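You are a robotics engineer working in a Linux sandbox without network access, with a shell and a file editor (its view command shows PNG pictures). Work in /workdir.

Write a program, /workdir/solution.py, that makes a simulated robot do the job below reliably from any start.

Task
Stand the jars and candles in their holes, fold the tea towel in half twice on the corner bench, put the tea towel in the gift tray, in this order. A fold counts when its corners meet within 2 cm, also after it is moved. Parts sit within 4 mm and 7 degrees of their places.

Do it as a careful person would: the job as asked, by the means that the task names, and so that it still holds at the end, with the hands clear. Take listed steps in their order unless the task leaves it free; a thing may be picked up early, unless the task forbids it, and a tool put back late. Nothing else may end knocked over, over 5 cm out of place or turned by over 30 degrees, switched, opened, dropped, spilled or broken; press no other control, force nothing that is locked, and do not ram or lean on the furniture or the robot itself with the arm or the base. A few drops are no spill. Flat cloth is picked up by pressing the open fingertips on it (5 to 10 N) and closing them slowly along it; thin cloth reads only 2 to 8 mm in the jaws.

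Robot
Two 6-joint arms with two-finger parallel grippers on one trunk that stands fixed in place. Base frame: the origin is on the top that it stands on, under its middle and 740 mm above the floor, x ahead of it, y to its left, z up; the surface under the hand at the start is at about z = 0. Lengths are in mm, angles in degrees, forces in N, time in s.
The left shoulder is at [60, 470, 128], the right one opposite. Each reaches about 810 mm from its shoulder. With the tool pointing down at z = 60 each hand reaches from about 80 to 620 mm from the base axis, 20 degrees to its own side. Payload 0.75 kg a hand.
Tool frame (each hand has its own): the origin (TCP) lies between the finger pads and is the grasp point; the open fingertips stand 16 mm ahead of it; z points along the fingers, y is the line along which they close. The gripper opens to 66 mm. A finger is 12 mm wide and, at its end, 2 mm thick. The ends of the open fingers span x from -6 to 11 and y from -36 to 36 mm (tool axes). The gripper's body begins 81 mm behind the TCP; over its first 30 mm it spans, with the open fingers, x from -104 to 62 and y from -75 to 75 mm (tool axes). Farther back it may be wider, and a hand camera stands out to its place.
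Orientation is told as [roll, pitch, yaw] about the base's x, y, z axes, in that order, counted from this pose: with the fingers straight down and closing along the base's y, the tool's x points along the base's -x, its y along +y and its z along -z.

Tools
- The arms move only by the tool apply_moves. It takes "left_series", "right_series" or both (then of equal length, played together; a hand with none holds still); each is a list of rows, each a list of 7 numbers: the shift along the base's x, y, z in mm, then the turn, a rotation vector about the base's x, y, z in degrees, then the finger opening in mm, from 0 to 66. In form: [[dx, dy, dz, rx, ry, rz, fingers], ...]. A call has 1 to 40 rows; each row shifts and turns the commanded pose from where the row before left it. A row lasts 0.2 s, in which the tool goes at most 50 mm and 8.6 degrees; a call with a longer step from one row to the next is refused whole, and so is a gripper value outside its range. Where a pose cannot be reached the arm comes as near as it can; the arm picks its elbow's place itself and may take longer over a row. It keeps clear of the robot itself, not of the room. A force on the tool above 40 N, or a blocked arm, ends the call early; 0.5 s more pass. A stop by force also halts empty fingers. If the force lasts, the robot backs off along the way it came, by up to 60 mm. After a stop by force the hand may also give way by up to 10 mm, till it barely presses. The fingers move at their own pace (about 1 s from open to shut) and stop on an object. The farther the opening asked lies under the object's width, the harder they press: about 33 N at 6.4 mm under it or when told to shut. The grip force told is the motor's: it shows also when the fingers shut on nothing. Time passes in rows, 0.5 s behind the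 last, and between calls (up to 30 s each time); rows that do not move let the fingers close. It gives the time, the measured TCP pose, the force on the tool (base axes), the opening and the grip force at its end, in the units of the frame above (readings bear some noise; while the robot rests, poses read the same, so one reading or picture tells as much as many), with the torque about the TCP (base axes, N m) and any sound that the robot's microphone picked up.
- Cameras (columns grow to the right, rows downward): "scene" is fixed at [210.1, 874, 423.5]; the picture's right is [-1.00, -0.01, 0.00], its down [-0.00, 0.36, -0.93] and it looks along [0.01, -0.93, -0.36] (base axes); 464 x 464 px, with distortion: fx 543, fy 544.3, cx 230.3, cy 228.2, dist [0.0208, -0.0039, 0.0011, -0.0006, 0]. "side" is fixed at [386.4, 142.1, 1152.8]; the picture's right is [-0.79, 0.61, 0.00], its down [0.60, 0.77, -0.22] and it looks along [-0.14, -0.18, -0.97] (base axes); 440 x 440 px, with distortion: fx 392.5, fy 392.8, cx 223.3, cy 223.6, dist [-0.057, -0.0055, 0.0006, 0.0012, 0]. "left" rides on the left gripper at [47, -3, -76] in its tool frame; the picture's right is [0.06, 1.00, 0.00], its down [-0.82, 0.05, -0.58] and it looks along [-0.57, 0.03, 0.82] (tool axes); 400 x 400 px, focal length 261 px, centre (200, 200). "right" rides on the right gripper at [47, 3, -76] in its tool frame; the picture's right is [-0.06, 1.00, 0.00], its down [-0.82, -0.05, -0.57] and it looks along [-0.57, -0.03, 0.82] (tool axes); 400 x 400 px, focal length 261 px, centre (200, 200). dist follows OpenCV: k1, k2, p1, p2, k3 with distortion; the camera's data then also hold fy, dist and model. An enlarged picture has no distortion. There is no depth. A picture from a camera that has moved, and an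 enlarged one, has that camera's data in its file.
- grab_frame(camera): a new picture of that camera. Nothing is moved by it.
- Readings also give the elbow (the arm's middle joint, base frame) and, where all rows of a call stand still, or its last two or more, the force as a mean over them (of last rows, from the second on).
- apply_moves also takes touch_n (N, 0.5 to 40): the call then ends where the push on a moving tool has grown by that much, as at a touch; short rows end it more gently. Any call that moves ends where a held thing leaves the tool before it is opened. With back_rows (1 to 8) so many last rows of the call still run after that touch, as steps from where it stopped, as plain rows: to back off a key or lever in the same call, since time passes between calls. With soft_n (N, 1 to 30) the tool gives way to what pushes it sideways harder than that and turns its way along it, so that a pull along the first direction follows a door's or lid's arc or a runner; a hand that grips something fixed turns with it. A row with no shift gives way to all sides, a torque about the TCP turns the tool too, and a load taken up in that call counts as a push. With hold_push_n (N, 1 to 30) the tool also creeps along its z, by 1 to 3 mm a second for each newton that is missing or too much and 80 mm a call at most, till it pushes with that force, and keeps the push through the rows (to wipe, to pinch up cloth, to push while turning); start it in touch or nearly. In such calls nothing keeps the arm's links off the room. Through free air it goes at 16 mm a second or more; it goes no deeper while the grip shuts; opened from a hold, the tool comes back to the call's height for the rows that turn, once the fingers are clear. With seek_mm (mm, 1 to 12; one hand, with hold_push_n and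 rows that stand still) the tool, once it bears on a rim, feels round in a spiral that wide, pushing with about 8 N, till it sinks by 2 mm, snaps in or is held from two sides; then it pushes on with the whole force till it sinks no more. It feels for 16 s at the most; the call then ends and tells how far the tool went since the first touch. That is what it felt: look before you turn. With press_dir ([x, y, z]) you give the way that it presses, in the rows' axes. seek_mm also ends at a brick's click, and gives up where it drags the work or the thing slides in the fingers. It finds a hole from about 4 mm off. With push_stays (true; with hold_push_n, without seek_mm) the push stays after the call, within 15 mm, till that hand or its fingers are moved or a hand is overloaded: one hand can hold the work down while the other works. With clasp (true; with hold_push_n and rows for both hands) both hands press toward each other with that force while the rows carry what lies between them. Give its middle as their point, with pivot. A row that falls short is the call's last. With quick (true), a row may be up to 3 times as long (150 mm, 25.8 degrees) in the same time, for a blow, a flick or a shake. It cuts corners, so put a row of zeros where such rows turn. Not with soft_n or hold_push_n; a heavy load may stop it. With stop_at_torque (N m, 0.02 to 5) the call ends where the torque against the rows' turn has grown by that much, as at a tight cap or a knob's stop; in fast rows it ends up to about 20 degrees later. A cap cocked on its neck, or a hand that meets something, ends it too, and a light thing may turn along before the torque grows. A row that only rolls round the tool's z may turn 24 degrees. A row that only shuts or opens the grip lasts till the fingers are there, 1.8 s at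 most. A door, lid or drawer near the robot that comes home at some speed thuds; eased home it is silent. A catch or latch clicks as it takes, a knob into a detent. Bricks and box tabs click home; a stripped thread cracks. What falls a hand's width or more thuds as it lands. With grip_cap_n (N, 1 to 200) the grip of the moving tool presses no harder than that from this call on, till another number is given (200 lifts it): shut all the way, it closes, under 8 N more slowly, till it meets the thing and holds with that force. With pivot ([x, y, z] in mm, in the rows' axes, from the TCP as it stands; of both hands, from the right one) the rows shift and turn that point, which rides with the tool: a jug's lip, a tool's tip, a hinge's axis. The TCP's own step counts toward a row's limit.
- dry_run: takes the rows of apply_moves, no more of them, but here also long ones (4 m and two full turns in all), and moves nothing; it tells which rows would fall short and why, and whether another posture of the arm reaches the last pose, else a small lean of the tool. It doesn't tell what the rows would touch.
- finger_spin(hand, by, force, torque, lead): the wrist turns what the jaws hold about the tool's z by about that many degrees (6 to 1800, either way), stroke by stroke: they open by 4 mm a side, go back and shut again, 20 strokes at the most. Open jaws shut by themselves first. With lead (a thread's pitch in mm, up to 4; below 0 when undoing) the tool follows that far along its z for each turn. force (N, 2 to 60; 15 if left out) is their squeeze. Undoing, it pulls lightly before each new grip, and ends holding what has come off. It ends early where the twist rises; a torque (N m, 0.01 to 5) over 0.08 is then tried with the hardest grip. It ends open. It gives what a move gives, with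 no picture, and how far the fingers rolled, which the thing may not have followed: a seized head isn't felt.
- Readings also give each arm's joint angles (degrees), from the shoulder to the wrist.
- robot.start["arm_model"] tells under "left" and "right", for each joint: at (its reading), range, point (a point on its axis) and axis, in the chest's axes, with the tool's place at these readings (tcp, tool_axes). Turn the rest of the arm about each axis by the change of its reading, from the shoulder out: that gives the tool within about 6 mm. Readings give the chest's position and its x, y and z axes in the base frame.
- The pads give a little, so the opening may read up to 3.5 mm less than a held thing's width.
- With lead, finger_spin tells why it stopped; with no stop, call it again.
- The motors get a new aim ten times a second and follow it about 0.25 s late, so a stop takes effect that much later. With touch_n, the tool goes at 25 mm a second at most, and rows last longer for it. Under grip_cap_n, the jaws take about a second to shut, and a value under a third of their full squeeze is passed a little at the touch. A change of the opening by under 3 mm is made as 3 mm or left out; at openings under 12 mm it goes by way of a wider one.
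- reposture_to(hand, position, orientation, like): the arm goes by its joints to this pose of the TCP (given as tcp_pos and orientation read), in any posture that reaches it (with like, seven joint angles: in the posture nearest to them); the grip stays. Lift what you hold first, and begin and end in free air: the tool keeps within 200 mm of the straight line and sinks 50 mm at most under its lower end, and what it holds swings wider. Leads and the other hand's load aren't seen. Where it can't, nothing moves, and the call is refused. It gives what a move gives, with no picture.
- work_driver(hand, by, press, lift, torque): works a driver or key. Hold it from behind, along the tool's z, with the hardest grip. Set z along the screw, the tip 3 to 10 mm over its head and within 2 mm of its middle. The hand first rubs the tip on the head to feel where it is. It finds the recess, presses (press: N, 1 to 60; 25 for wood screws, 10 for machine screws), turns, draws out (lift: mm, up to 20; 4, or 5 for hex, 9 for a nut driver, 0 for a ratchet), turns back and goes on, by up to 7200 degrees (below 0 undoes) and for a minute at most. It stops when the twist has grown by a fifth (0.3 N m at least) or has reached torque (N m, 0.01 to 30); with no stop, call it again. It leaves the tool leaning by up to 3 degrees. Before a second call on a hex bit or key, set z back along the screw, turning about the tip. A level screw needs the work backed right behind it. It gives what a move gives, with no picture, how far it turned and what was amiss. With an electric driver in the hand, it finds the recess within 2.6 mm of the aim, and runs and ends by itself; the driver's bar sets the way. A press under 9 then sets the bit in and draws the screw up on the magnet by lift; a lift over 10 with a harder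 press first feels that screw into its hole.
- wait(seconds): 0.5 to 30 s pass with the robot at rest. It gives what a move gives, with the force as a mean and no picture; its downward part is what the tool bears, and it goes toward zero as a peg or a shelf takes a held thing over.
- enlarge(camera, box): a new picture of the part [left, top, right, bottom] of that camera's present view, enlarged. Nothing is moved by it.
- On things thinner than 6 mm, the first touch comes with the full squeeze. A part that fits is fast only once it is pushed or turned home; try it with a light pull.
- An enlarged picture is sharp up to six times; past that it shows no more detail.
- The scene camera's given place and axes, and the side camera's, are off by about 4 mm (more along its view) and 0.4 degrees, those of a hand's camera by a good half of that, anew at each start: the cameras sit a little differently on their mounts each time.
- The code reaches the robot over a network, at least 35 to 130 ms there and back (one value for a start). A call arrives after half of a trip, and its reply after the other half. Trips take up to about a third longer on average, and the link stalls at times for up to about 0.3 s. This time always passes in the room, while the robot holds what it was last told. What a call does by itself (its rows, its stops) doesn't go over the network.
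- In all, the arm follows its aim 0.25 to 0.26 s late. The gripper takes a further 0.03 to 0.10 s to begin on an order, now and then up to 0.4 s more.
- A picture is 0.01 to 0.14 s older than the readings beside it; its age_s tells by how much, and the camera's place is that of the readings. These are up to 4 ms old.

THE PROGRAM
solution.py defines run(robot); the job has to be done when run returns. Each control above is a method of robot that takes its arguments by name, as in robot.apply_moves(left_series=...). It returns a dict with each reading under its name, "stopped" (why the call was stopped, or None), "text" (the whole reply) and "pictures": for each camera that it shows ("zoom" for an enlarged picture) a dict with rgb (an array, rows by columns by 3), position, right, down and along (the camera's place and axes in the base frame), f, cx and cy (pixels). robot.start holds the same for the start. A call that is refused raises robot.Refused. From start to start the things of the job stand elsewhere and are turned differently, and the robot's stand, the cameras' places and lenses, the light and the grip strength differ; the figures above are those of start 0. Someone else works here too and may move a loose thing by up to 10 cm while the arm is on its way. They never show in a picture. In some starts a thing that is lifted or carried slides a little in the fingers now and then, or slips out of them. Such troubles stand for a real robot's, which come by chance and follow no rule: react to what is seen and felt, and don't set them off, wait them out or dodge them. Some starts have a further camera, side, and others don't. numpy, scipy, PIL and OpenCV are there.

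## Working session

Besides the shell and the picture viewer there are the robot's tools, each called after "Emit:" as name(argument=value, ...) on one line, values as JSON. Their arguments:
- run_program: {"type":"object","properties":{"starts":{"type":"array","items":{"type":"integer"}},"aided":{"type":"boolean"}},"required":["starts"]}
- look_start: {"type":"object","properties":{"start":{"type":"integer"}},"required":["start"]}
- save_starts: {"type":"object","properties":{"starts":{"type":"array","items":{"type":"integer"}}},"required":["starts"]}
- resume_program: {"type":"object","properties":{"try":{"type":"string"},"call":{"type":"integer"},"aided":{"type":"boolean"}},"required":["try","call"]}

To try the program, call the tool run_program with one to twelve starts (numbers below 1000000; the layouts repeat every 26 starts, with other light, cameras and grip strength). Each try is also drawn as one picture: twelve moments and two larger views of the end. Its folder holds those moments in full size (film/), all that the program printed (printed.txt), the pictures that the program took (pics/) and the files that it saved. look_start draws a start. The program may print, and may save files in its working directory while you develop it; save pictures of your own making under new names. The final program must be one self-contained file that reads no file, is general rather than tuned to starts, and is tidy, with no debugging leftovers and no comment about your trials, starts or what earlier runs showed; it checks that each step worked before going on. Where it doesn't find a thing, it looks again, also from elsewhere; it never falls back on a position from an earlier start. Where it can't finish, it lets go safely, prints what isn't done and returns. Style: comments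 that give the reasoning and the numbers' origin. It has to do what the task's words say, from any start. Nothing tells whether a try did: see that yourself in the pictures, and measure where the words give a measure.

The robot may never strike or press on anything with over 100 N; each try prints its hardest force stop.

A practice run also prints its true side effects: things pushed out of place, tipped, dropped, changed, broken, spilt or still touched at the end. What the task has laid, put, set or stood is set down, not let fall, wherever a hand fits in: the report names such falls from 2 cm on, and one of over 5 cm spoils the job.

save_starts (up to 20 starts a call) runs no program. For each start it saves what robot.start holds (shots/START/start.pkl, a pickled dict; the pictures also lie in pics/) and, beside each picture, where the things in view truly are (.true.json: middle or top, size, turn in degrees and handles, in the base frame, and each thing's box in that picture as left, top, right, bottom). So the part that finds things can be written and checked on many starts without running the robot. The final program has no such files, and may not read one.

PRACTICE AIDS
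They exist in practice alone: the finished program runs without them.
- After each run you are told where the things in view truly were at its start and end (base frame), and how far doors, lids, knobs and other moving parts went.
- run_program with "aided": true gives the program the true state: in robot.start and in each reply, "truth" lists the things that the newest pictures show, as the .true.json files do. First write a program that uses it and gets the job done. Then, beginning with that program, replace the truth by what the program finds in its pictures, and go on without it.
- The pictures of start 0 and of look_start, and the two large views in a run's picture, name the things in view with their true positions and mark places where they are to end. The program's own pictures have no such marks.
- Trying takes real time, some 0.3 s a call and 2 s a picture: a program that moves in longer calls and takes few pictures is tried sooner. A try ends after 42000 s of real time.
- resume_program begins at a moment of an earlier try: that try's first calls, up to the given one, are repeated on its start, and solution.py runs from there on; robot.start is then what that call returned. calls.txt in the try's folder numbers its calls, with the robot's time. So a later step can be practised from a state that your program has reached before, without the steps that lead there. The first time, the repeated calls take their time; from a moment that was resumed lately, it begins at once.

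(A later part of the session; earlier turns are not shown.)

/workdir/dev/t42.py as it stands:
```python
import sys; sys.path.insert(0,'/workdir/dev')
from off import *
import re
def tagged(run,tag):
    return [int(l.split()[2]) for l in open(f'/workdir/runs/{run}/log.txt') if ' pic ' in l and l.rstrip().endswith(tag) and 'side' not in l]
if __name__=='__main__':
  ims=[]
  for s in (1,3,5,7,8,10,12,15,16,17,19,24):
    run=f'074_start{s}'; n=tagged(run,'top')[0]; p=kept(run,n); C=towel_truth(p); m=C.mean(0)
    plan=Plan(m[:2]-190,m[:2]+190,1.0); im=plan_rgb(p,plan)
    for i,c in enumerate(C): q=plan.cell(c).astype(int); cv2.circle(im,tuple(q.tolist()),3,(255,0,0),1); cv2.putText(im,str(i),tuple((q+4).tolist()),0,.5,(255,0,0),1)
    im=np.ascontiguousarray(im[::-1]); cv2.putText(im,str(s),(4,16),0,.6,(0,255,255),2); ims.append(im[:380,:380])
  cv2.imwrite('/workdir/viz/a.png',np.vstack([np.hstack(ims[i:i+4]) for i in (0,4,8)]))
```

```bash
cd /workdir; cat exp/common.py exp/j1.py; cat dev/devlib.py
```

```text
def setup(robot,cal=None):
    global SPY,S,b,e,L,R
    S=SPY=Spy(robot); b=Body(S); L,R=b.arm[LEFT],b.arm[RIGHT]
    if cal is None:
        e=Eyes(b); survey_arms(b,e); save_cal(); return
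    st=pickle.load(open('/workdir/shots/0/start.pkl','rb'))
    e=Eyes.__new__(Eyes); e.body,e.robot=b,S; e.survey=Survey(b); _f=type('F',(),{'start':st}); e.room=Eyes(Body(_f)).room
    e.mount,e.tint,e.survey.covariance,tp,terms=pickle.load(open(f'/workdir/runs/{cal}/cal.pkl','rb'))[:5]
    e.survey.tray=Tray(tp); S.start=dict(S.start); S.start['pictures']={h:st['pictures'][h] for h in HANDS}
    for h in HANDS: b.arm[h].bias.terms=terms[h]
    save_cal()
def save_cal():
    pickle.dump((e.mount,e.tint,e.survey.covariance,e.tray.pose,{h:b.arm[h].bias.terms for h in HANDS}),open(f'cal.pkl','wb'))
def best_grip(hand,p,close_dir,sgns=(90,-90)):
    best=None
    for sgn in sgns:
        for lean in range(-40,41,5):
            yaw=close_dir+sgn; A=tool_axes(yaw,lean); q=vec(p[:2],0)-16*A[:,2]
            m=min(joint_margin(hand,q,A),joint_margin(hand,q+60*UP,A))
            sc=min(m,4)*20-abs(lean)-abs(joints(hand,q,A)[5])*.05
            if best is None or sc>best[0]: best=(sc,A,m,yaw,lean)
    return best[1]
TIP=vec(3.7,0,16)
def tip(h):
    p,A=b.arm[h].pose; return p+A@TIP
def at_tip(p,A,z=0): return vec(p[:2],z)-A@TIP,A
def xpinch(goals,op=50,push=8,steps=16,hover=45,z=0,lift=30,height=100,press=4):
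    hs=list(goals)
    b.travel({h:at_tip(p,A,z+hover) for h,(p,A) in goals.items()},opening=op,height=height)
    b.follow({h:[at_tip(p,A,z+16)] for h,(p,A) in goals.items()},speed=100,rest=1)
    b.follow({h:[at_tip(p,A,z-1)] for h,(p,A) in goals.items()},speed=40,rest=1)
    for h in hs:
        a=b.arm[h]; t1=tip(h); roll=lambda:np.degrees(a.axes[2,1]); r0=roll()
        b.fingers([h],[op]*press,hold_push_n=push); t0=tip(h); r1=roll()
        st=b.fingers([h],list(np.linspace(op,0,steps+1)[1:]),hold_push_n=push)
        if st: b.fingers([h],[0,0])
        m='pinch %s aim %s down %s press %s shut %s roll %.1f %.1f %.1f'%(h[0],goals[h][0][:2],t1,t0,tip(h),r0,r1,roll()); print(m,a.opening,a.grip,st and 'stop')
    if lift:
        b.shift({h:(0,0,lift+20) for h in hs},rows=3); print('  lifted',[(int(tip(h)[2]),b.arm[h].opening,b.arm[h].grip) for h in hs])
def carry(h,p,yaw,lean=0):
    # tip at p; tilts outward as little as the reach needs
    out=heading(p-SHOULDER[h])
    for t in range(0,91,3):
        A=turn(-t*toward(out+90))@tool_axes(yaw,lean); q=p-A@TIP
        if joint_margin(h,q,A)>3: return q,A
    print('unreachable',h,p); return q,A
def pair(keys,y0,hw,yaw=0):
    return {h:[carry(h,vec(x,y0+SIDE[h]*hw,z),yaw,lean) for x,z,lean in keys] for h in HANDS}
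def stretch(limit=4,n=12):
    for i in range(n):
        b.shift({LEFT:(0,3,0),RIGHT:(0,-3,0)},rows=1); t=(R.force[1]-L.force[1])/2
        if t>5+limit: break
    print('stretch %.0f tension %.1f'%(norm(tip(LEFT)-tip(RIGHT)),t),L.opening,R.opening); return norm(tip(LEFT)-tip(RIGHT))
OFF=vec(-2,2,0)
def keep(pic):
    pickle.dump(dict(hand=pic.hand,lens=(pic.lens.place,pic.lens.axes,pic.lens.focal,pic.lens.centre),tool=pic.tool,opening=b.arm[pic.hand].opening,tint=pic.tint,truth=S.truth),open(f'k{S.np:03d}.pkl','wb')); return pic
_look=Eyes.look
Eyes.look=lambda self,*a,**k: keep(_look(self,*a,**k))
def view(h,eye,target,roll=0,**k):
    b.travel({h:view_pose(h,vec(eye),vec(target),roll)},opening=66); return e.look(h,**k)
def stripe_y(pic,x,near):
    plan=Plan((x-20,near-35),(x+20,near+35),1.0); red=plan.draw(pic.lens,(pic.yellow<-.4)&pic.free,2).mean(1)
    return (red*plan.xy[:,0,1]).sum()/red.sum()
def jaws(h):
    return keep(e.picture(h,S.enlarge(camera=h,box=[130,70,270,210])['pictures']['zoom']))
def snap(at=(300,50,0),half=260,park=True,msg=''):
    if park: b.travel({h:(vec(250,SIDE[h]*400,280),tool_axes(0)) for h in HANDS},opening=66,height=100)
    S.zoomat('side',at,half); return S.towel(msg)
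def down(goals,op,hover=45,z=0,height=100):
    b.travel({h:at_tip(p,A,z+hover) for h,(p,A) in goals.items()},opening=op,height=height)
    b.follow({h:[at_tip(p,A,z+16)] for h,(p,A) in goals.items()},speed=100,rest=1)
    b.follow({h:[at_tip(p,A,z-1)] for h,(p,A) in goals.items()},speed=40,rest=1,bearing=True)
def up(hs,by=60):
    b.shift({h:(0,0,by+20) for h in hs},rows=4)
def wipe(h,p,by,A,op=40,push=6,step=8):
    down({h:(p,A)},op); b.fingers([h],[op]*3,hold_push_n=push); t0=tip(h)
    st=b.shift({h:by},rows=int(norm(by)/step)+1,hold_push_n=push); print('wipe',t0,tip(h),b.arm[h].force,st); up([h])
def pinch2(goals,op=44,push=8,steps=16,lift=30):
    hs=list(goals); down(goals,op)
    b.fingers(hs,[op]*4,hold_push_n=push); t0={h:tip(h) for h in hs}
    st=b.fingers(hs,list(np.linspace(op,0,steps+1)[1:]),hold_push_n=push)
    if st: b.fingers(hs,[0,0])
    t1={h:tip(h) for h in hs}
    b.shift({h:(0,0,lift+20) for h in hs},rows=3)
    for h in hs: print('pinch',h[0],'aim',goals[h][0][:2],'press',t0[h],'shut',t1[h],'up',tip(h),b.arm[h].opening,st and 'stop')
def unpinch(hs,op=44,push=5,steps=10):
    b.fingers(hs,[0]*3,hold_push_n=push)
    b.fingers(hs,list(np.linspace(0,op,steps+1)[1:])+[op],hold_push_n=push); print('unpinch',[tip(h) for h in hs]); up(hs)
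def inset(C,i,u,v):
    # point u along the long edge and v along the short edge from corner i
    return vec((C[i]+u*unit(C[i^1]-C[i])+v*unit(C[3-i]-C[i]))[:2],0)-OFF
def duo(mid,angle,hw,lean,roll=0):
    # hands either side of mid; angle = direction in which the closing line points (0: along x); roll tips the fingers that way
    out={}
    for h in HANDS:
        A=turn(-roll*toward(angle+90))@tool_axes(angle-90*SIDE[h],lean); p=vec(mid)+SIDE[h]*hw*toward(angle+90); out[h]=(p-A@TIP,A)
        if joint_margin(h,*out[h])<0: print('reach',h,p,joint_margin(h,*out[h]))
    return out
def duopath(keys,hw,lean,**k):
    P=[duo(m,a,hw,lean,r) for m,a,r in keys]; return b.follow({h:[p[h] for p in P] for h in HANDS},**k)
def gaps():
    C=S.corners(); print('gaps',[int(norm(C[i]-C[j])) for i,j in((0,1),(3,2),(0,3),(1,2),(0,2),(1,3))])
def corners(): S.grab_frame(camera='side'); return S.corners()
def pull_apart(mid,ang,half,by,push=4,op=60):
    P=duo(mid,ang,half,5); down({h:(P[h][0]+P[h][1]@TIP,P[h][1]) for h in HANDS},op,height=45); b.fingers(HANDS,[op]*2,hold_push_n=push)
    d=toward(ang+90); b.shift({h:SIDE[h]*by*d for h in HANDS},rows=int(by/5),hold_push_n=push); f=(R.force-L.force)@d/2; s=norm(tip(LEFT)-tip(RIGHT))-2*half; up(HANDS,30); return round(f,1),round(s)
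def drag2(P0,P1,lean=20,push=4,op=40):
    a0=heading(P0[LEFT]-P0[RIGHT])-90; down({h:(P0[h],tool_axes(a0-90*SIDE[h],lean)) for h in HANDS},op); b.fingers(HANDS,[op]*2,hold_push_n=push)
    n=int(max(norm(P1[h]-P0[h]) for h in HANDS)/10)+1; da=wrap(heading(P1[LEFT]-P1[RIGHT])-90-a0)
    b.apply({h:[vec((P1[h]-P0[h])/n,0,0,da/n,op).tolist()]*n for h in HANDS},hold_push_n=push); up(HANDS)
def drag_axes(h,pts):
    best=None
    for yaw in range(0,360,15):
        for lean in (0,10,20,30):
            A=tool_axes(yaw,lean); m=min(joint_margin(h,*at_tip(p,A,z)) for p in pts for z in (0,60))
            sc=20*min(m-3,0)-.5*lean-.1*abs(wrap(yaw-heading(pts[0]-SHOULDER[h])))
            if best is None or sc>best[0]: best=(sc,A)
    return best[1]
def drags(D,push=4,op=0,step=14):
    # D: hand -> list of points
    A={h:drag_axes(h,D[h]) for h in D}; hs=list(D)
    for h in hs: down({h:(D[h][0],A[h])},op,height=130)
    b.fingers(hs,[op]*2,hold_push_n=push)
    for k in range(1,len(D[hs[0]])):
        d={h:vec((D[h][k]-tip(h))[:2],0) for h in hs}; st=b.shift(d,rows=int(max(norm(v) for v in d.values())/step)+1,hold_push_n=push)
    print('drag',[(tip(h),b.arm[h].force) for h in hs],st); up(hs,80)
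CLOSE=[40,36,32,28,24,20,16,12,0]
def ridge(P,lean=15,op=44,push=8):
    a=heading(P[LEFT]-P[RIGHT])-90; down({h:(P[h],tool_axes(a-90*SIDE[h],lean)) for h in HANDS},op); b.fingers(HANDS,[op]*3,hold_push_n=push)
    st=b.fingers(HANDS,[o for o in range(op-4,11,-4)]+[0],hold_push_n=push)
    if st: b.fingers(HANDS,[0,0])
    print('ridge',L.opening,R.opening,st and st[:20]); return (P[LEFT]+P[RIGHT])/2,a,norm(P[LEFT]-P[RIGHT])/2
def duo2(mid,angle,hw,roll=0,least=15):
    for lean in range(least,80,3):
        out={}
        for h in HANDS:
            A=turn(-roll*toward(angle+90))@tool_axes(angle-90*SIDE[h],lean); p=vec(mid)+SIDE[h]*hw*toward(angle+90); out[h]=(p-A@TIP,A)
        if min(joint_margin(h,*out[h]) for h in HANDS)>2: return out
    print('reach',mid); return out
def duogo(keys,hw,least=15,**k):
    P=[duo2(m,a,hw,r,least) for m,a,r in keys]; return b.follow({h:[p[h] for p in P] for h in HANDS},**k)
def slide(h,anchor,out,op0=28,op1=16,push=6,dz=2.0):
    # anchor finger at `anchor`, the other one op0 further in (against `out`)
    A=best_grip(h,anchor,heading(out)); mid=anchor-out*(op0/2+1)-OFF; C=corners(); ax=np.cross(UP,out); tilt=lambda o:np.degrees(dz/(o+2))
    down({h:(mid,turn(ax*tilt(op0))@A)},op0,height=50,z=2); b.fingers([h],[op0]*3,hold_push_n=push)
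    ops=list(range(op0-4,op1-1,-4))
    st=b.apply({h:[vec(out*2,ax*(tilt(o)-tilt(o+4)),o).tolist() for o in ops]+[[0]*6+[op1]]},hold_push_n=push)
    b.move(h,b.arm[h].place+40*UP); C2=corners()
    print('slide',h[0],dz,push,op0,op1,'out',int(heading(out)),'moved',np.round((C2-C)@out),st or ''); gaps()
def flat(v): return vec(v[:2],0)
def align1(dzs,push=6,tol=6):
    for dz in dzs:
        C=corners(); opts=[]
        for t,u,t2,u2,h in ((0,1,3,2,LEFT),(3,2,0,1,RIGHT)):
            side=unit(flat(C[u]-C[u2])); free=np.cross(side,UP)*SIDE[h]
            opts+=[((C[u]-C[t])@n,h,flat(C[u]),n,o) for n,o in ((side,free),(free,side))]
        g,h,c,n,o=max(opts,key=lambda x:x[0])
        if g<tol: break
        st=int(np.clip(4*round((g-2)/4),4,12)); slide(h,c-30*o-n*max(3,g-16),n,16+st,16,push,dz)
def hold(mid,ang,hw,who,roll=0):
    # who: hand -> (end +-1 along ang, yaw flip, lean); roll about the line, fingers tipped toward ang+90; each hand rolls as reach needs
    out={}
    for h,(end,flip,lean) in who.items():
        p=vec(mid)+end*hw*toward(ang)
        for dr in sorted(range(-60,61,3),key=abs):
            A=turn((roll+dr)*toward(ang))@tool_axes(ang+flip,lean); out[h]=(p-A@TIP,A)
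            if joint_margin(h,*out[h])>2: break
        if dr: print('roll',h[0],roll+dr,end=' ')
    c=clearance(out)
    if c<15: print('clear',int(c),end=' ')
    return out
def holdgo(keys,hw,who,**k):
    P=[hold(m,a,hw,who,r) for m,a,r in keys]; return b.follow({h:[p[h] for p in P] for h in who},**k)
def ridge2(mid,ang,hw,who,op=44,push=8,z=2):
    P=hold(vec(mid[:2],z+60),ang,hw,who)
    b.travel({h:(P[h][0]+vec(0,SIDE[h]*130,40),P[h][1]) for h in HANDS},opening=op,height=100); b.follow({h:[P[h]] for h in HANDS})
    holdgo([(vec(mid[:2],z+16),ang,0)],hw,who,speed=100); holdgo([(vec(mid[:2],z-1),ang,0)],hw,who,speed=40,bearing=True)
    b.fingers(HANDS,[op]*3,hold_push_n=push); st=b.fingers(HANDS,[o for o in range(op-4,11,-4)]+[0],hold_push_n=push)
    if st: b.fingers(HANDS,[0,0])
    print('ridge',L.opening,R.opening,st and st[:20])
def fold2(ye=75,bias=3,x=None):
    C=corners(); l,r=flat(C[0]+C[1])/2,flat(C[2]+C[3])/2; n=unit(l-r); d=np.cross(n,UP); hw=72; who={LEFT:(1,0,2),RIGHT:(-1,0,23)}
    mid=(l+r)/2-OFF-(22+hw)*d+bias*n; a=heading(d); ridge2(mid,a,hw,who); x=x or mid[0]
    holdgo([(mid+50*UP,a,0),((x,mid[1],110),0,0),((x,ye,155),0,0),((x,ye+15,155),0,0)],hw,who,speed=100,rest=4); S.towel()
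    holdgo([((x,ye+s,z),0,r) for s,z,r in ((24,123,0),(0,100,0),(-52,55,0),(-90,27,5),(-113,16,10))],hw,who,speed=80,rest=2)
    b.fingers(HANDS,[28]); b.follow({h:[(b.arm[h].place+vec(0,-10,60),b.arm[h].axes)] for h in HANDS},speed=100)
    b.follow({h:[(b.arm[h].place+vec(0,SIDE[h]*150,60),b.arm[h].axes)] for h in HANDS})
def trial(h,p,close,op,push,lean=0,yaw=None,still=0,step=4,lift=20,cam='scene'):
    # one pinch; still=+-1: the finger on that side of `close` stays put
    yaw=close-90*SIDE[h] if yaw is None else yaw; A=tool_axes(yaw,lean); down({h:(flat(p)-OFF,A)},op,z=2,height=70)
    b.fingers([h],[op]*3,hold_push_n=push); ops=[op]+list(range(op-step,11,-step))+[0]
    st=b.apply({h:[vec(still*toward(close)*(o0-o)/2,0,0,0,o).tolist() for o0,o in zip(ops,ops[1:])]},hold_push_n=push)
    if st: b.fingers([h],[0,0])
    o=b.arm[h].opening; b.move(h,b.arm[h].place+lift*UP); print('trial',h[0],'op',op,'push',push,'lean',lean,'still',still,'->',o,b.arm[h].opening,st and st[:15])
    S.zoomat(cam,tip(h),60); b.move(h,b.arm[h].place-(lift-6)*UP); b.fingers([h],[40]); b.move(h,b.arm[h].place+50*UP)
def scoop_pose(h,p,into,elev,op,sign=None):
    # lower fingertip's outer edge at p, fingers pointing along `into` and down by elev
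    best=None
    for s in ((1,-1) if sign is None else (sign,)):
        z=np.cos(np.radians(elev))*into-np.sin(np.radians(elev))*UP; x=s*np.cross(UP,into); y=np.cross(z,x); A=np.c_[x,y,z]
        q=vec(p)-A@vec(TIP[0],-np.sign(y[2])*(op/2+2),16); m=joint_margin(h,q,A)
        if best is None or m>best[0]: best=(m,q,A)
    if best[0]<0: print('scoop reach',best[0])
    return best[1:]
def scoop(h,edge,into,elev=45,op=24,depth=22,push=3,anchor=None,lift=45,cam='scene',back=12):
    p=flat(edge)-OFF-back*into; P=lambda z:scoop_pose(h,p+z*UP,into,elev,op); hs=[h]
    if anchor is not None:
        o=OTHER[h]; down({o:(flat(anchor),drag_axes(o,[anchor]))},0,z=2); b.fingers([o],[0]*3,hold_push_n=4)
    b.travel({h:P(40)},opening=op,height=80); b.follow({h:[P(12)]},speed=100); b.follow({h:[P(-1)]},speed=40,bearing=True)
    b.fingers([h],[op]*3,hold_push_n=push,press_dir=[0,0,-1]); t0=tip(h)
    b.shift({h:(back+depth)*into},rows=8,hold_push_n=push,press_dir=[0,0,-1]); t1=tip(h); S.zoomat(cam,p+20*into,60)
    # shut about the lower finger
    y=b.arm[h].axes[:,1]; y=y*np.sign(y[2]); b.apply({h:[vec(-y*op/4,0,0,0,op/2).tolist(),vec(-y*op/4+3*UP,0,0,0,0).tolist(),[0]*7]},bearing=True)
    o1=b.arm[h].opening
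    if anchor is not None: up([OTHER[h]],40)
    b.move(h,b.arm[h].place+lift*UP); print('scoop',elev,'push',push,t0,t1,'->',o1,b.arm[h].opening); S.zoomat(cam,tip(h),60)
    b.move(h,b.arm[h].place-(lift-8)*UP); b.fingers([h],[30]); b.move(h,b.arm[h].place-40*into+10*UP); b.move(h,b.arm[h].place+50*UP)
def sweep2(edge,ang,hw,who,into,op=40,ins=22,push=6,dz=1.5):
    # both hands: outer finger sweeps the edge up against the inner one. edge = middle point on the edge
    mid=flat(edge)-OFF+into*(ins-op/2); r=np.degrees(dz/op)*np.sign(into@toward(ang+90))
    P=hold(mid+60*UP,ang,hw,who); b.travel({h:(P[h][0]+vec(0,SIDE[h]*130,40),P[h][1]) for h in who},opening=op,height=100); b.follow({h:[P[h]] for h in who})
    holdgo([(mid+18*UP,ang,r)],hw,who,speed=100); holdgo([(mid+1*UP,ang,r)],hw,who,speed=40,bearing=True)
    hs=list(who); b.fingers(hs,[op]*3,hold_push_n=push); ops=[op]+list(range(op-4,11,-4))+[0]
    st=b.apply({h:[vec(into*(o0-o)/2,0,0,0,o).tolist() for o0,o in zip(ops,ops[1:])] for h in hs},hold_push_n=push)
    if st: b.fingers(hs,[0,0])
    print('sweep',[(b.arm[h].opening,tip(h)) for h in hs],st and st[:20])
def hold1(h,p,trav,roll,yaw,lean=0):
    for dr in sorted(range(-60,61,3),key=abs):
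        A=turn((roll+dr)*np.cross(UP,trav))@tool_axes(yaw,lean); out=(vec(p)-A@TIP,A)
        if joint_margin(h,*out)>2: break
    if dr: print('roll',roll+dr,end=' ')
    return out
def sweep1(h,edge,into,op=40,ins=22,push=6,dz=1.5,z=1):
    mid=flat(edge)-OFF+into*(ins-op/2); r=-np.degrees(dz/op); yaw=max((heading(into)+90,heading(into)-90),key=lambda y:joint_margin(h,mid,tool_axes(y))-.01*abs(wrap(y-heading(mid-SHOULDER[h]))))
    b.travel({h:hold1(h,mid+60*UP,into,r,yaw)},opening=op,height=100); b.follow({h:[hold1(h,mid+18*UP,into,r,yaw)]},speed=100); b.follow({h:[hold1(h,mid+z*UP,into,r,yaw)]},speed=40,bearing=True)
    b.fingers([h],[op]*3,hold_push_n=push); ops=[op]+list(range(op-4,11,-4))+[0]
    st=b.apply({h:[vec(into*(o0-o)/2,0,0,0,o).tolist() for o0,o in zip(ops,ops[1:])]},hold_push_n=push)
    if st: b.fingers([h],[0,0])
    print('sweep',b.arm[h].opening,tip(h),st and st[:20]); return yaw
def spade(head,elev,spin):
    # fingers point toward `head`, down by elev; spin 0: tool x level, to the left of head
    f=toward(head); z=np.cos(np.radians(elev))*f-np.sin(np.radians(elev))*UP; x=np.cross(UP,f); return turn(z*spin)@np.c_[x,np.cross(z,x),z]
def flap(p0,p1,d,along=19,depth=8,op=44,over=0,z=None):
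    h=LEFT; n0=np.cross(d,UP); hd=heading(-d); A=spade(hd,45,0); low=vec(TIP[0],-np.sign(A[2,1])*(op/2+2),16)
    g=p0-OFF+along*n0-depth*d; P=lambda back,zz:(g+back*d+zz*UP-A@low,A)
    b.travel({h:P(55,50)},opening=op,height=100); b.follow({h:[P(55,12)]},speed=100); b.follow({h:[P(55,-1)]},speed=40,bearing=True)
    b.fingers([h],[op]*2,hold_push_n=2,press_dir=[0,0,-1]); b.shift({h:flat(P(0,0)[0]-b.arm[h].place)},rows=8,hold_push_n=2,press_dir=[0,0,-1]); z(g)
    y=A[:,1]*np.sign(A[2,1]); b.follow({h:[(g+5*UP-A@low,A)]},speed=60,rest=0)
    b.apply({h:[vec(-y*op/8,0,0,0,op*k/4).tolist() for k in (3,2,1,0)]+[[0]*7]}); print('scoop',b.arm[h].opening,tip(h)); z(g)
    c=corners()[1]; ct=b.arm[h].axes.T@(c-OFF-b.arm[h].place); print('corner in tool',ct); ct=vec(TIP[0]-along,0,8)
    n=unit(p1-p0); m=(p0+p1)/2-OFF; r=norm(p1-p0)/2; path=[]
    sg=np.sign(np.cross(A[:,2],-A[:,0])[2])
    for t in np.linspace(0,1,9)[1:]:
        B=spade(hd+59*t,45,sg*180*t); q=m+(-np.cos(np.pi*t)*r+over*t)*n+(.95*r*np.sin(np.pi*t)+12+8*t)*UP; path.append((q-B@ct,B))
        if joint_margin(h,*path[-1])<0: print('margin',t,joints(h,*path[-1]))
    b.follow({h:path[:4]},speed=100); z(m+50*UP); b.follow({h:path[4:]},speed=100); z(m+50*UP); S.towel()
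    b.fingers([h],[24]); B=path[-1][1]; f=unit(flat(B[:,2])); b.follow({h:[(b.arm[h].place-35*f+8*UP,B),(b.arm[h].place-45*f+70*UP,B)]},speed=60); z(m+50*UP)
def flap2(p0,p1,K0,d,u=25,depth=18,op=30,over=0,z=None,h=LEFT,zs=-1):
    n0=np.cross(d,UP); s=unit(K0-p0); f=np.cross(UP,s); h0=heading(f); h1=heading(n0); g=p0-OFF+u*s
    side=min((90,-90),key=lambda k:abs(wrap((h0+h1)/2+k-heading(g-SHOULDER[h]))))
    up45=(f+UP)/2**.5; P=lambda a,zz,o=op:hold1(h,g+a*f+zz*UP+up45*(o/2+2),f,-45,h0+side)
    b.travel({h:P(-15,50)},opening=op,height=100); b.follow({h:[P(-15,zs+13)]},speed=100); b.follow({h:[P(-15,zs)]},speed=40,bearing=True)
    b.fingers([h],[op]*2,hold_push_n=2,press_dir=[0,0,-1]); b.shift({h:flat(P(depth,0)[0]-b.arm[h].place)},rows=6,hold_push_n=2,press_dir=[0,0,-1]); z(g)
    b.follow({h:[P(depth,zs+4)]},speed=60,rest=0,bearing=True)
    b.apply({h:[vec(-up45*op/6,0,0,0,op*k/3).tolist() for k in (2,1,0)]+[[0]*7]},bearing=True); print('scoop',b.arm[h].opening,tip(h)); z(g)
    a=flat(tip(h)); e_=p1-OFF-u*d+(over-depth)*n0; m=(a+e_)/2; r=(e_-a)/2; path=[]
    for t in np.linspace(0,1,9)[1:]:
        hd=h0+wrap(h1-h0)*t; path.append(hold1(h,m-np.cos(np.pi*t)*r+(.9*norm(r)*np.sin(np.pi*t)+5+9*t)*UP,toward(hd),-45+75*t,hd+side))
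    b.follow({h:path[:4]},speed=100); z(m+50*UP); b.follow({h:path[4:]},speed=100); z(m+50*UP); S.towel()
    b.fingers([h],[24]); B=path[-1][1]; b.follow({h:[hold1(h,e_+25*n0+16*UP,n0,20,h1+side),hold1(h,e_+35*n0+70*UP,n0,0,h1+side)]},speed=60); z(m+50*UP)
def page(p0,p1,K0,d,u=25,op=50,z=None,h=LEFT,zt=24,elev=45):
    s=unit(K0-p0); f=np.cross(UP,s); n=unit(p1-p0); hd=heading(f+n); g=p0-OFF+u*s; f=toward(hd)
    side=min((90,-90),key=lambda k:abs(wrap(hd+k-heading(g-SHOULDER[h]))))
    def P(q,zz,el=elev):
        upv=np.sin(np.radians(el))*f+np.cos(np.radians(el))*UP; return hold1(h,q+zz*UP+upv*(op/2+2),f,el-90,hd+side)
    b.travel({h:P(g-15*f,50)},opening=op,height=100); b.follow({h:[P(g-15*f,12)]},speed=100); b.follow({h:[P(g-15*f,1)]},speed=40,bearing=True)
    a=p0-OFF; L_=norm(p1-p0)
    b.follow({h:[P(g+10*f,1),P(a+40*n,zt+6),P(a+65*n,zt+6)]},speed=60,bearing=True); z(g+30*n)
    for k,zz in ((.55,zt),(.7,zt-3),(.85,zt-6),(1.12,zt-8)):
        b.follow({h:[P(a+k*L_*n,zz)]},speed=70); z((p0+p1)/2+20*UP)
    b.move(h,b.arm[h].place+60*UP)
def both_views(x0,y0):
    b.travel({h:looking_at(h,vec(x0-60,y0+SIDE[h]*130,380),vec(x0+60,y0+SIDE[h]*70,0),180-15*SIDE[h]) for h in HANDS},opening=66,height=150)
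    return [e.look(h) for h in HANDS]
def rail(h,p,d,roll,lean,op=0,flip=False):
    # fingertip (the lower one if op) at p; d: along the fold line, to the left; roll<0: fingers point toward the far side
    A=turn(roll*d)@tool_axes(heading(d)+(180 if (h==LEFT)!=flip else 0),-lean if flip else lean); lo=-np.sign(A[2,1]) if op else 0
    out=(vec(p)-A@vec(3.7,lo*(op/2+1),16),A)
    if joint_margin(h,*out)<-4: print('reach',h[0],p,joints(h,*out))
    return out
def startno(): return int(os.getcwd().split('start')[-1])
def top(at,h=LEFT,z=400,tag='top',half=None):
    S.tag=tag; at=flat(at); b.park([OTHER[h]],opening=66); b.travel({h:view_pose(h,at+vec(-50,40*SIDE[h],z),at,0)},opening=66); p=e.look(h) if half is None else e.look(h,at,half); S.tag=''; return p
def tc(): return S.corners()
def press_axes(h,pts,close):
    # closing line along each heading in `close`, one per point
    best=None
    for flip in (90,-90):
        for lean in range(-30,31,10):
            As=[tool_axes(c+flip,lean) for c in close]; m=min(joint_margin(h,*at_tip(p,A,z)) for p,A in zip(pts,As) for z in (0,60))
            sc=20*min(m-3,0)-.5*abs(lean)-.1*abs(wrap(close[0]+flip-heading(pts[0]-SHOULDER[h])))
            if best is None or sc>best[0]: best=(sc,As)
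    return best[1]
def run(robot):
    s=startno(); setup(robot,f'074_start{s}'); y0={1:40,7:40,10:60,17:60}[s]
    p=top((330,30)); C=tc(); c=Cloth([p]); P=c.points(c.red); off=0
    c0=vec(P[np.linalg.norm(P-C[0][:2]+[22,18],axis=1).argmin()],0); print(C[0],c0)
    y0=C[:,1].mean()
    drags({LEFT:[c0,vec(490,y0+90,0)]},push=3); top((360,y0)); C=tc(); S.towel()
    a=flat(C[0]+30*unit(C[2]-C[0])); q=flat(C[2]+22*unit(C[0]-C[2]))
    if C[2][2]<6:
        drags({LEFT:[a,a],RIGHT:[q,a+385*unit(vec(130,y0-90,0)-a)]},push=3); top((330,y0)); S.towel()
# development wrapper: logs calls, truth and pictures
import pickle, json, cv2, numpy as np, time, os
np.set_printoptions(precision=1,suppress=True,linewidth=200)
class Spy:
    def __init__(s,robot,savepics=False):
        s._r=robot; s.start=robot.start; s.Refused=robot.Refused; s.truth=robot.start.get('truth'); s.n=0; s.np=0
        s.f=open('log.txt','w',buffering=1); s.clock=robot.start.get('clock',0); s.last=robot.start; s.savepics=savepics; s.tag=''
    def log(s,*a): print(*a,file=s.f)
    def __getattr__(s,name):
        fn=getattr(s._r,name)
        def call(**kw):
            s.n+=1
            try: r=fn(**kw)
            except s.Refused as e:
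                s.log(f'#{s.n} {name} REFUSED {e}'); raise
            s.truth=r.get('truth',s.truth)
            if 'clock' in r:
                s.clock=r['clock']; s.last=r
                with open('moves.pkl','ab') as f: pickle.dump((name,kw,{k:v for k,v in r.items() if k not in('pictures','text','truth')}),f)
                o={k:(len(v) if k.endswith('series') else v) for k,v in kw.items()}
                hs=[h for h in('left','right') if h+'_series' in kw] or ['left','right']
                s.log(f'#{s.n} t={s.clock} {name[:5]}',' '.join(f'{k[:6]}={v}' for k,v in o.items()),' | '.join(f"{h[0]} {r[h+'_tcp_pos']} {r[h+'_orientation']} F{r[h+'_wrist_force']} o{r[h+'_opening']} g{r[h+'_grasp_force']}" for h in hs))
                extra=[l for l in r['text'].split('\n') if not l.startswith(('clock','left_','right_','chest','left joints','right joints'))]
                if extra: s.log('   TEXT',extra)
            if r.get('pictures'):
                s.np+=1; p=list(r['pictures'].values())[0]
                s.log(f'#{s.n} pic {s.np} {kw} {s.tag}')
                pickle.dump(dict(pic={k:v for k,v in p.items() if k!='rgb'},kw=kw,tag=s.tag,call=s.n,last={k:v for k,v in s.last.items() if k not in('pictures','text','truth','arm_model')},truth=s.truth),open(f'p{s.np:03d}.pkl','wb'))
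                cv2.imwrite(f'p{s.np:03d}.png',p['rgb'][:,:,::-1])
            return r
        return call
    def thing(s,name): return [t for t in s.truth if t['name']==name]
    def corners(s): return np.array(s.thing('tea towel')[0]['own_corners'])
    def towel(s,msg=''):
        t=s.thing('tea towel')[0]; m=f"   towel {msg} {[[int(v) for v in c] for c in t['own_corners']]} open {t['lies_open']} top {t['top_z']} "+str({k:v for k,v in t.items() if k not in('name','own_corners','lies_open','top_z','corners','box','centre')} or '')
        s.log(m); print(m); return t
    def zoomat(s,cam,p,half):
        c=s.start['pictures'].get(cam) if cam in('scene','side') else None
        if c is None:
            c=s.grab_frame(camera=cam)['pictures'][cam]
            if cam in ('scene','side'): s.start['pictures'][cam]=c
        q=np.array([c['right'],c['down'],c['along']])@(np.array(p)-c['position']); u=c['f']*q[:2]/q[2]+[c['cx'],c['cy']]; r=c['f']*half/q[2]
        W=c['rgb'].shape[0]; r=min(r,W/2-1); u=np.clip(u,r,W-r)
        return s.enlarge(camera=cam,box=[int(v) for v in(u[0]-r,u[1]-r,u[0]+r,u[1]+r)])
```

```bash
cd /workdir; cat exp/i2.py; cat exp/f6.py | head -60; cat dev/t50.py dev/off.py dev/build.py
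```

```text
def run(robot):
    setup(robot,'010_start2')
    C=corners(); near,far=flat(C[0]),flat(C[3]); n=unit(far-near); d=np.cross(UP,n); c=near-OFF; K=c-195*d; W=norm(far-near)
    z=lambda p=c-60*d+170*n:(S.zoomat('side',p+30*UP,170),S.zoomat('scene',p+30*UP,130))
    b.park([LEFT],opening=60)
    sweep2(K+OFF+9*d,heading(d),0,{RIGHT:(-1,0,15)},n)
    PR=rail(RIGHT,K+17*d+26*n+38*UP,d,15,30); b.follow({RIGHT:[PR]},speed=80)
    Lp=lambda s,i,zz,op=50,r=-55:rail(LEFT,K+s*d+i*n+zz*UP,d,r,25,op)
    print('clear',clearance({LEFT:Lp(52,30,3),RIGHT:PR}))
    b.travel({LEFT:Lp(100,-25,50)},opening=50,height=100); b.follow({LEFT:[Lp(52,-15,14)]}); b.settle({LEFT:Lp(52,-15,3)},speed=60)
    b.follow({LEFT:[Lp(52,30,3)]},speed=60)
    b.follow({RIGHT:[rail(RIGHT,K+9*d+20*n+20*UP,d,-10,25)],LEFT:[Lp(110,30,3)]},speed=60,rest=0)
    b.follow({LEFT:[Lp(165,28,3)]},speed=60)
    for op,r in ((40,-53),(30,-50),(20,-47),(12,-45),(0.01,-45)): b.follow({LEFT:[Lp(165,28,5,op,r)]},opening=round(op),rest=0)
    b.fingers([LEFT],[0,0]); print(L.opening,tip(LEFT)); S.towel()
    def P(th,zz=None,short=4,more=0,op=0):
        out={}
        for h,s,ins,r0,r1,lean in ((LEFT,165,28,-45,32,25+5*th/180),(RIGHT,9,20,-10,32,25+10*th/180)):
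            r=W/2-ins; t=np.radians(th); roll=np.interp(th,(0,90,180),(r0,0,r1))
            out[h]=rail(h,K+s*d+(W/2-r*np.cos(t)-short*th/180+more)*n+(zz or 10+.8*r*np.sin(t))*UP,d,roll,lean,op)
        if clearance(out)<10: print('clear',th,clearance(out))
        return out
    go=lambda Ps,**k:b.follow({h:[p[h] for p in Ps] for h in HANDS},**k)
    go([P(t) for t in (20,40,60,75,90)],speed=100); z(); S.towel()
    go([P(t) for t in (105,120,135,150)],speed=100); z(); S.towel()
    go([P(165),P(180,11)],speed=60); z(); S.towel()
    go([P(180,11,op=20)],opening=20); S.towel()
    go([P(180,12,more=35,op=20),P(180,70,more=40,op=20)],speed=50); z(); S.towel(); gaps()
def stow(edge,into,length,bay,back,z,h=RIGHT,ins=30,op=30,elev=55):
    side=min((90,-90),key=lambda k:abs(wrap(heading(into)+k-heading(edge-SHOULDER[h])+20)))
    def P(q,zz,r=0,t=back):
        for lean in (0,10,20,30,40):
            A=turn(r*np.cross(UP,t))@tool_axes(heading(t)+side,lean*np.sign(toward(heading(t)+side)@(q-SHOULDER[h]))); out=(flat(q)+zz*UP-A@TIP,A)
            if joint_margin(h,*out)>2: break
        return out
    an=edge+150*into-30*np.cross(into,UP); down({LEFT:(an,tool_axes(-60,20))},0,z=7); b.fingers([LEFT],[0]*3,hold_push_n=4)
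    g=edge-OFF; upv=np.sin(np.radians(elev))*into+np.cos(np.radians(elev))*UP; Q=lambda a,zz:P(g+a*into+flat(upv)*(op/2+2),zz+upv[2]*(op/2+2),elev-90,into)
    b.travel({h:Q(-15,50)},opening=op,height=100); b.follow({h:[Q(-15,12)]},speed=100); b.follow({h:[Q(-15,-1)]},speed=40,bearing=True)
    b.fingers([h],[op]*2,hold_push_n=3,press_dir=[0,0,-1]); b.shift({h:(ins+15)*into},rows=8,hold_push_n=3,press_dir=[0,0,-1]); S.zoomat('side',tip(h),90)
    b.follow({h:[Q(ins,4)]},speed=60,rest=0,bearing=True)
    b.apply({h:[vec(-upv*op/6,0,0,0,op*k/3).tolist() for k in (2,1,0)]+[[0]*7]},bearing=True); print('scoop',R.opening,tip(h)); up([LEFT],60); b.park([LEFT]); z(tip(h))
    hang=length-ins; p=flat(tip(h))
    b.follow({h:[P(p+15*into,35,-30,into),P(p+.5*hang*into,.8*hang,-15,into),P(p+.8*hang*into,hang+15,0,into),P(p+.8*hang*into,hang+70,0,into)]},speed=100); z(tip(h)-hang/2*UP); S.towel(); print(R.opening)
    end=flat(bay)-OFF+back*(length/2)
    b.follow({h:[P(end-15*back,hang+70)]},speed=150,rest=4); S.towel()
    for s,zz,r in ((.15,1.05,0),(.3,.85,-10),(.6,.55,-20),(.85,.25,-30),(1,.08,-30)):
        b.follow({h:[P(end-s*hang*back,6+zz*hang,r)]},speed=90)
        if s in (.3,.85): z(bay); S.towel()
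    b.fingers([h],[24]); b.follow({h:[P(end-(hang+12)*back,32,-30),P(end-(hang+35)*back,90,-20)]},speed=60); z(bay); gaps(); snap(bay,190)
def run(robot):
    setup(robot,'010_start2'); n=unit(vec(1,-.12,0)); d=np.cross(UP,n); C=corners(); gaps(); z=lambda p:S.zoomat('scene',p,120)
    c=flat(C[2]+C[3])/2; stow(c-195*d-72*n,d,195,vec(262,-320,0),toward(106),z)
import sys; sys.path.insert(0,'/workdir/dev')
from t42 import *
def draw(c,m,half=190,rgb=None):
    im=np.zeros(c.plan.shape+(3,),np.uint8); im[:]=np.clip(c.whiteness*120+60,0,255).astype(np.uint8)[...,None]
    im[c.ink]=(0,160,0); im[c.red]=(0,0,255); im[~c.seen]=(60,0,0)
    cv2.drawContours(im,cv2.findContours(c.mask.astype(np.uint8),0,1)[0],-1,(0,255,255),1); return im
def crop(c,im,m,half=190):
    q=c.plan.cell(m).astype(int); im=np.pad(im,((half,half),(half,half),(0,0))); return np.ascontiguousarray(im[q[1]:q[1]+2*half,q[0]:q[0]+2*half][::-1])
if __name__=='__main__':
  import time; ims=[]
  for s in (1,3,5,7,8,10,12,15,16,17,19,24):
    run=f'074_start{s}'; P=[kept(run,n) for n in tagged(run,'both')]; t=time.time(); c=Cloth(P); m=towel_truth(P[0]).mean(0)
    im=crop(c,draw(c,m),m); cv2.putText(im,str(s),(4,16),0,.6,(0,255,255),2); ims.append(im)
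  print(time.time()-t)
  cv2.imwrite('/workdir/viz/a.png',np.vstack([np.hstack(ims[i:i+4]) for i in (0,4,8)]))
import sys,pickle,glob,json; sys.path.insert(0,'/workdir/dev')
import numpy as np
_src=''.join(open(p).read() for p in sorted(glob.glob('/workdir/src/*.py')))
exec(compile(_src,'/workdir/dev/_all.py','exec')); open('/workdir/dev/_all.py','w').write(_src)
np.set_printoptions(precision=2,suppress=True,linewidth=200)
def ori2R(o): return Rotation.from_euler('xyz',o,degrees=True).as_matrix()@FINGERS_DOWN
def rawpic(h,p,last,rgb=None,tint=None):
    ax=Rotation.from_matrix(np.array([p['right'],p['down'],p['along']]).T).as_matrix()
    return Picture(h,p['rgb'] if rgb is None else rgb,Lens(vec(p['position']),ax,p['f'],vec(p['cx'],p['cy'])),(vec(last[h+'_tcp_pos']),ori2R(last[h+'_orientation'])),last[h+'_opening'],tint)
def shot(s): return pickle.load(open(f'/workdir/shots/{s}/start.pkl','rb'))
def truth(s): return json.load(open(f'/workdir/shots/{s}/pics/000_scene.true.json'))['things']
class FakeRobot:
    def __init__(s,start): s.start=start
def mkeyes(st):
    b=Body(FakeRobot(shot(st%26) if isinstance(st,int) else st)); return b,Eyes(b)
def kept(run,n):
    d=pickle.load(open(f'/workdir/runs/{run}/k{n:03d}.pkl','rb')); rgb=cv2.imread(f'/workdir/runs/{run}/p{n:03d}.png')[:,:,::-1]
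    p=Picture(d['hand'],rgb,Lens(*d['lens']),d['tool'],d['opening'],d['tint']); p.truth=d['truth']; return p
def towel_truth(p): return np.array([t for t in p.truth if t['name']=='tea towel'][0]['own_corners'])
def plan_rgb(p,plan,z=2): return np.clip(plan.draw(p.lens,p.rgb,z),0,255).astype(np.uint8)[:,:,::-1].copy()
def moves(run):
    f=open(f'/workdir/runs/{run}/moves.pkl','rb'); o=[]
    while True:
        try: o.append(pickle.load(f))
        except EOFError: return o
def jac(h,q):
    fr,el,wr,tcp=links(h,q); s=-SIDE[h]
    ax=[s*fr[0][:,2],fr[1][:,1],fr[2][:,1],s*fr[3][:,2],fr[4][:,1],s*fr[5][:,2]]; pv=[SHOULDER[h]]*2+[el]+[wr]*3
    return np.array([vec(np.cross(a,tcp-p)/1000,a) for a,p in zip(ax,pv)]).T
import sys,glob
# build.py [exp.py]: concatenates src parts (+ an experiment / the dev wrapper) into solution.py
parts=sorted(glob.glob('/workdir/src/*.py'))
txt=''.join(open(p).read() for p in parts)
for a in sys.argv[1:]:
    txt+="\n\nimport sys; sys.path.insert(0,'/workdir/dev')\nfrom devlib import *\n"+open(a).read()
open('/workdir/solution.py','w').write(txt)
compile(txt,'solution.py','exec')
```

```bash
cd /workdir/dev; cat pv.py; python3 pv.py 084 top 260 3 520; cat ../runs/084_start1/printed.txt ../runs/084_start7/printed.txt | cut -c1-200
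```

```text
# pv.py run tag [half] [cols]: plan views of the tagged pictures of all starts of a run
from t50 import *
import os
run,tag=sys.argv[1],sys.argv[2]; half=int(sys.argv[3]) if len(sys.argv)>3 else 260; cols=int(sys.argv[4]) if len(sys.argv)>4 else 4; size=int(sys.argv[5]) if len(sys.argv)>5 else 380
if os.path.exists('/workdir/viz/a.png'): os.remove('/workdir/viz/a.png')
ims=[]
for r in sorted(glob.glob(f'/workdir/runs/{run}*'),key=lambda r:int(r.split('start')[-1])):
    r=os.path.basename(r)
    for n in tagged(r,tag):
        p=kept(r,n); C=towel_truth(p); m=vec(330,C[:,1].mean()); plan=Plan(m-half,m+half,2*half/size); im=np.ascontiguousarray(plan_rgb(p,plan)[:size,:size][::-1])
        for i,c in enumerate(C): q=plan.cell(c).astype(int); q=(int(q[0]),int(size-1-q[1])); cv2.circle(im,q,3,(255,0,0),1); cv2.putText(im,str(i),(q[0]+4,q[1]),0,.5,(255,0,0),1)
        cv2.putText(im,r[9:]+':'+str(n),(4,16),0,.6,(0,255,255),2); ims.append(im)
ims+=[ims[0]*0]*(-len(ims)%cols)
cv2.imwrite('/workdir/viz/a.png',np.vstack([np.hstack(ims[i:i+cols]) for i in range(0,len(ims),cols)]))
[453.  91.   2.] [431.  71.   0.]
drag [(array([484.2,  71.3,   1.2]), array([-7.8,  5.3,  5.3]))] None
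   towel  [[499, 80, 1], [379, -39, 1], [408, -141, 1], [518, 22, 1]] open 0.24 top 75.0 
drag [(array([488.3,  52.7,   1. ]), array([ 7.2, -7.5,  6.2])), (array([ 137.3, -101.1,    2.3]), array([3. , 5.7, 5.7]))] None
   towel  [[481, 89, 2], [294, 8, 1], [118, -118, 6], [483, -76, 1]] open 0.48 top 48.0 
[483. 220.   1.] [463. 197.   0.]
drag [(array([485.9, 213.4,   2.6]), array([-5.4,  2.9,  3.1]))] None
   towel  [[504, 233, 1], [399, 107, 1], [425, -2, 1], [549, 190, 1]] open 0.21 top 72.0 
drag [(array([493.5, 203.7,   2.7]), array([ 4.8, -3.6,  6. ])), (array([158.1,  48.1,   4.7]), array([5. , 7.9, 5.7]))] None
   towel  [[499, 232, 1], [301, 161, 1], [153, 28, 1], [515, 140, 2]] open 0.32 top 54.0 
```

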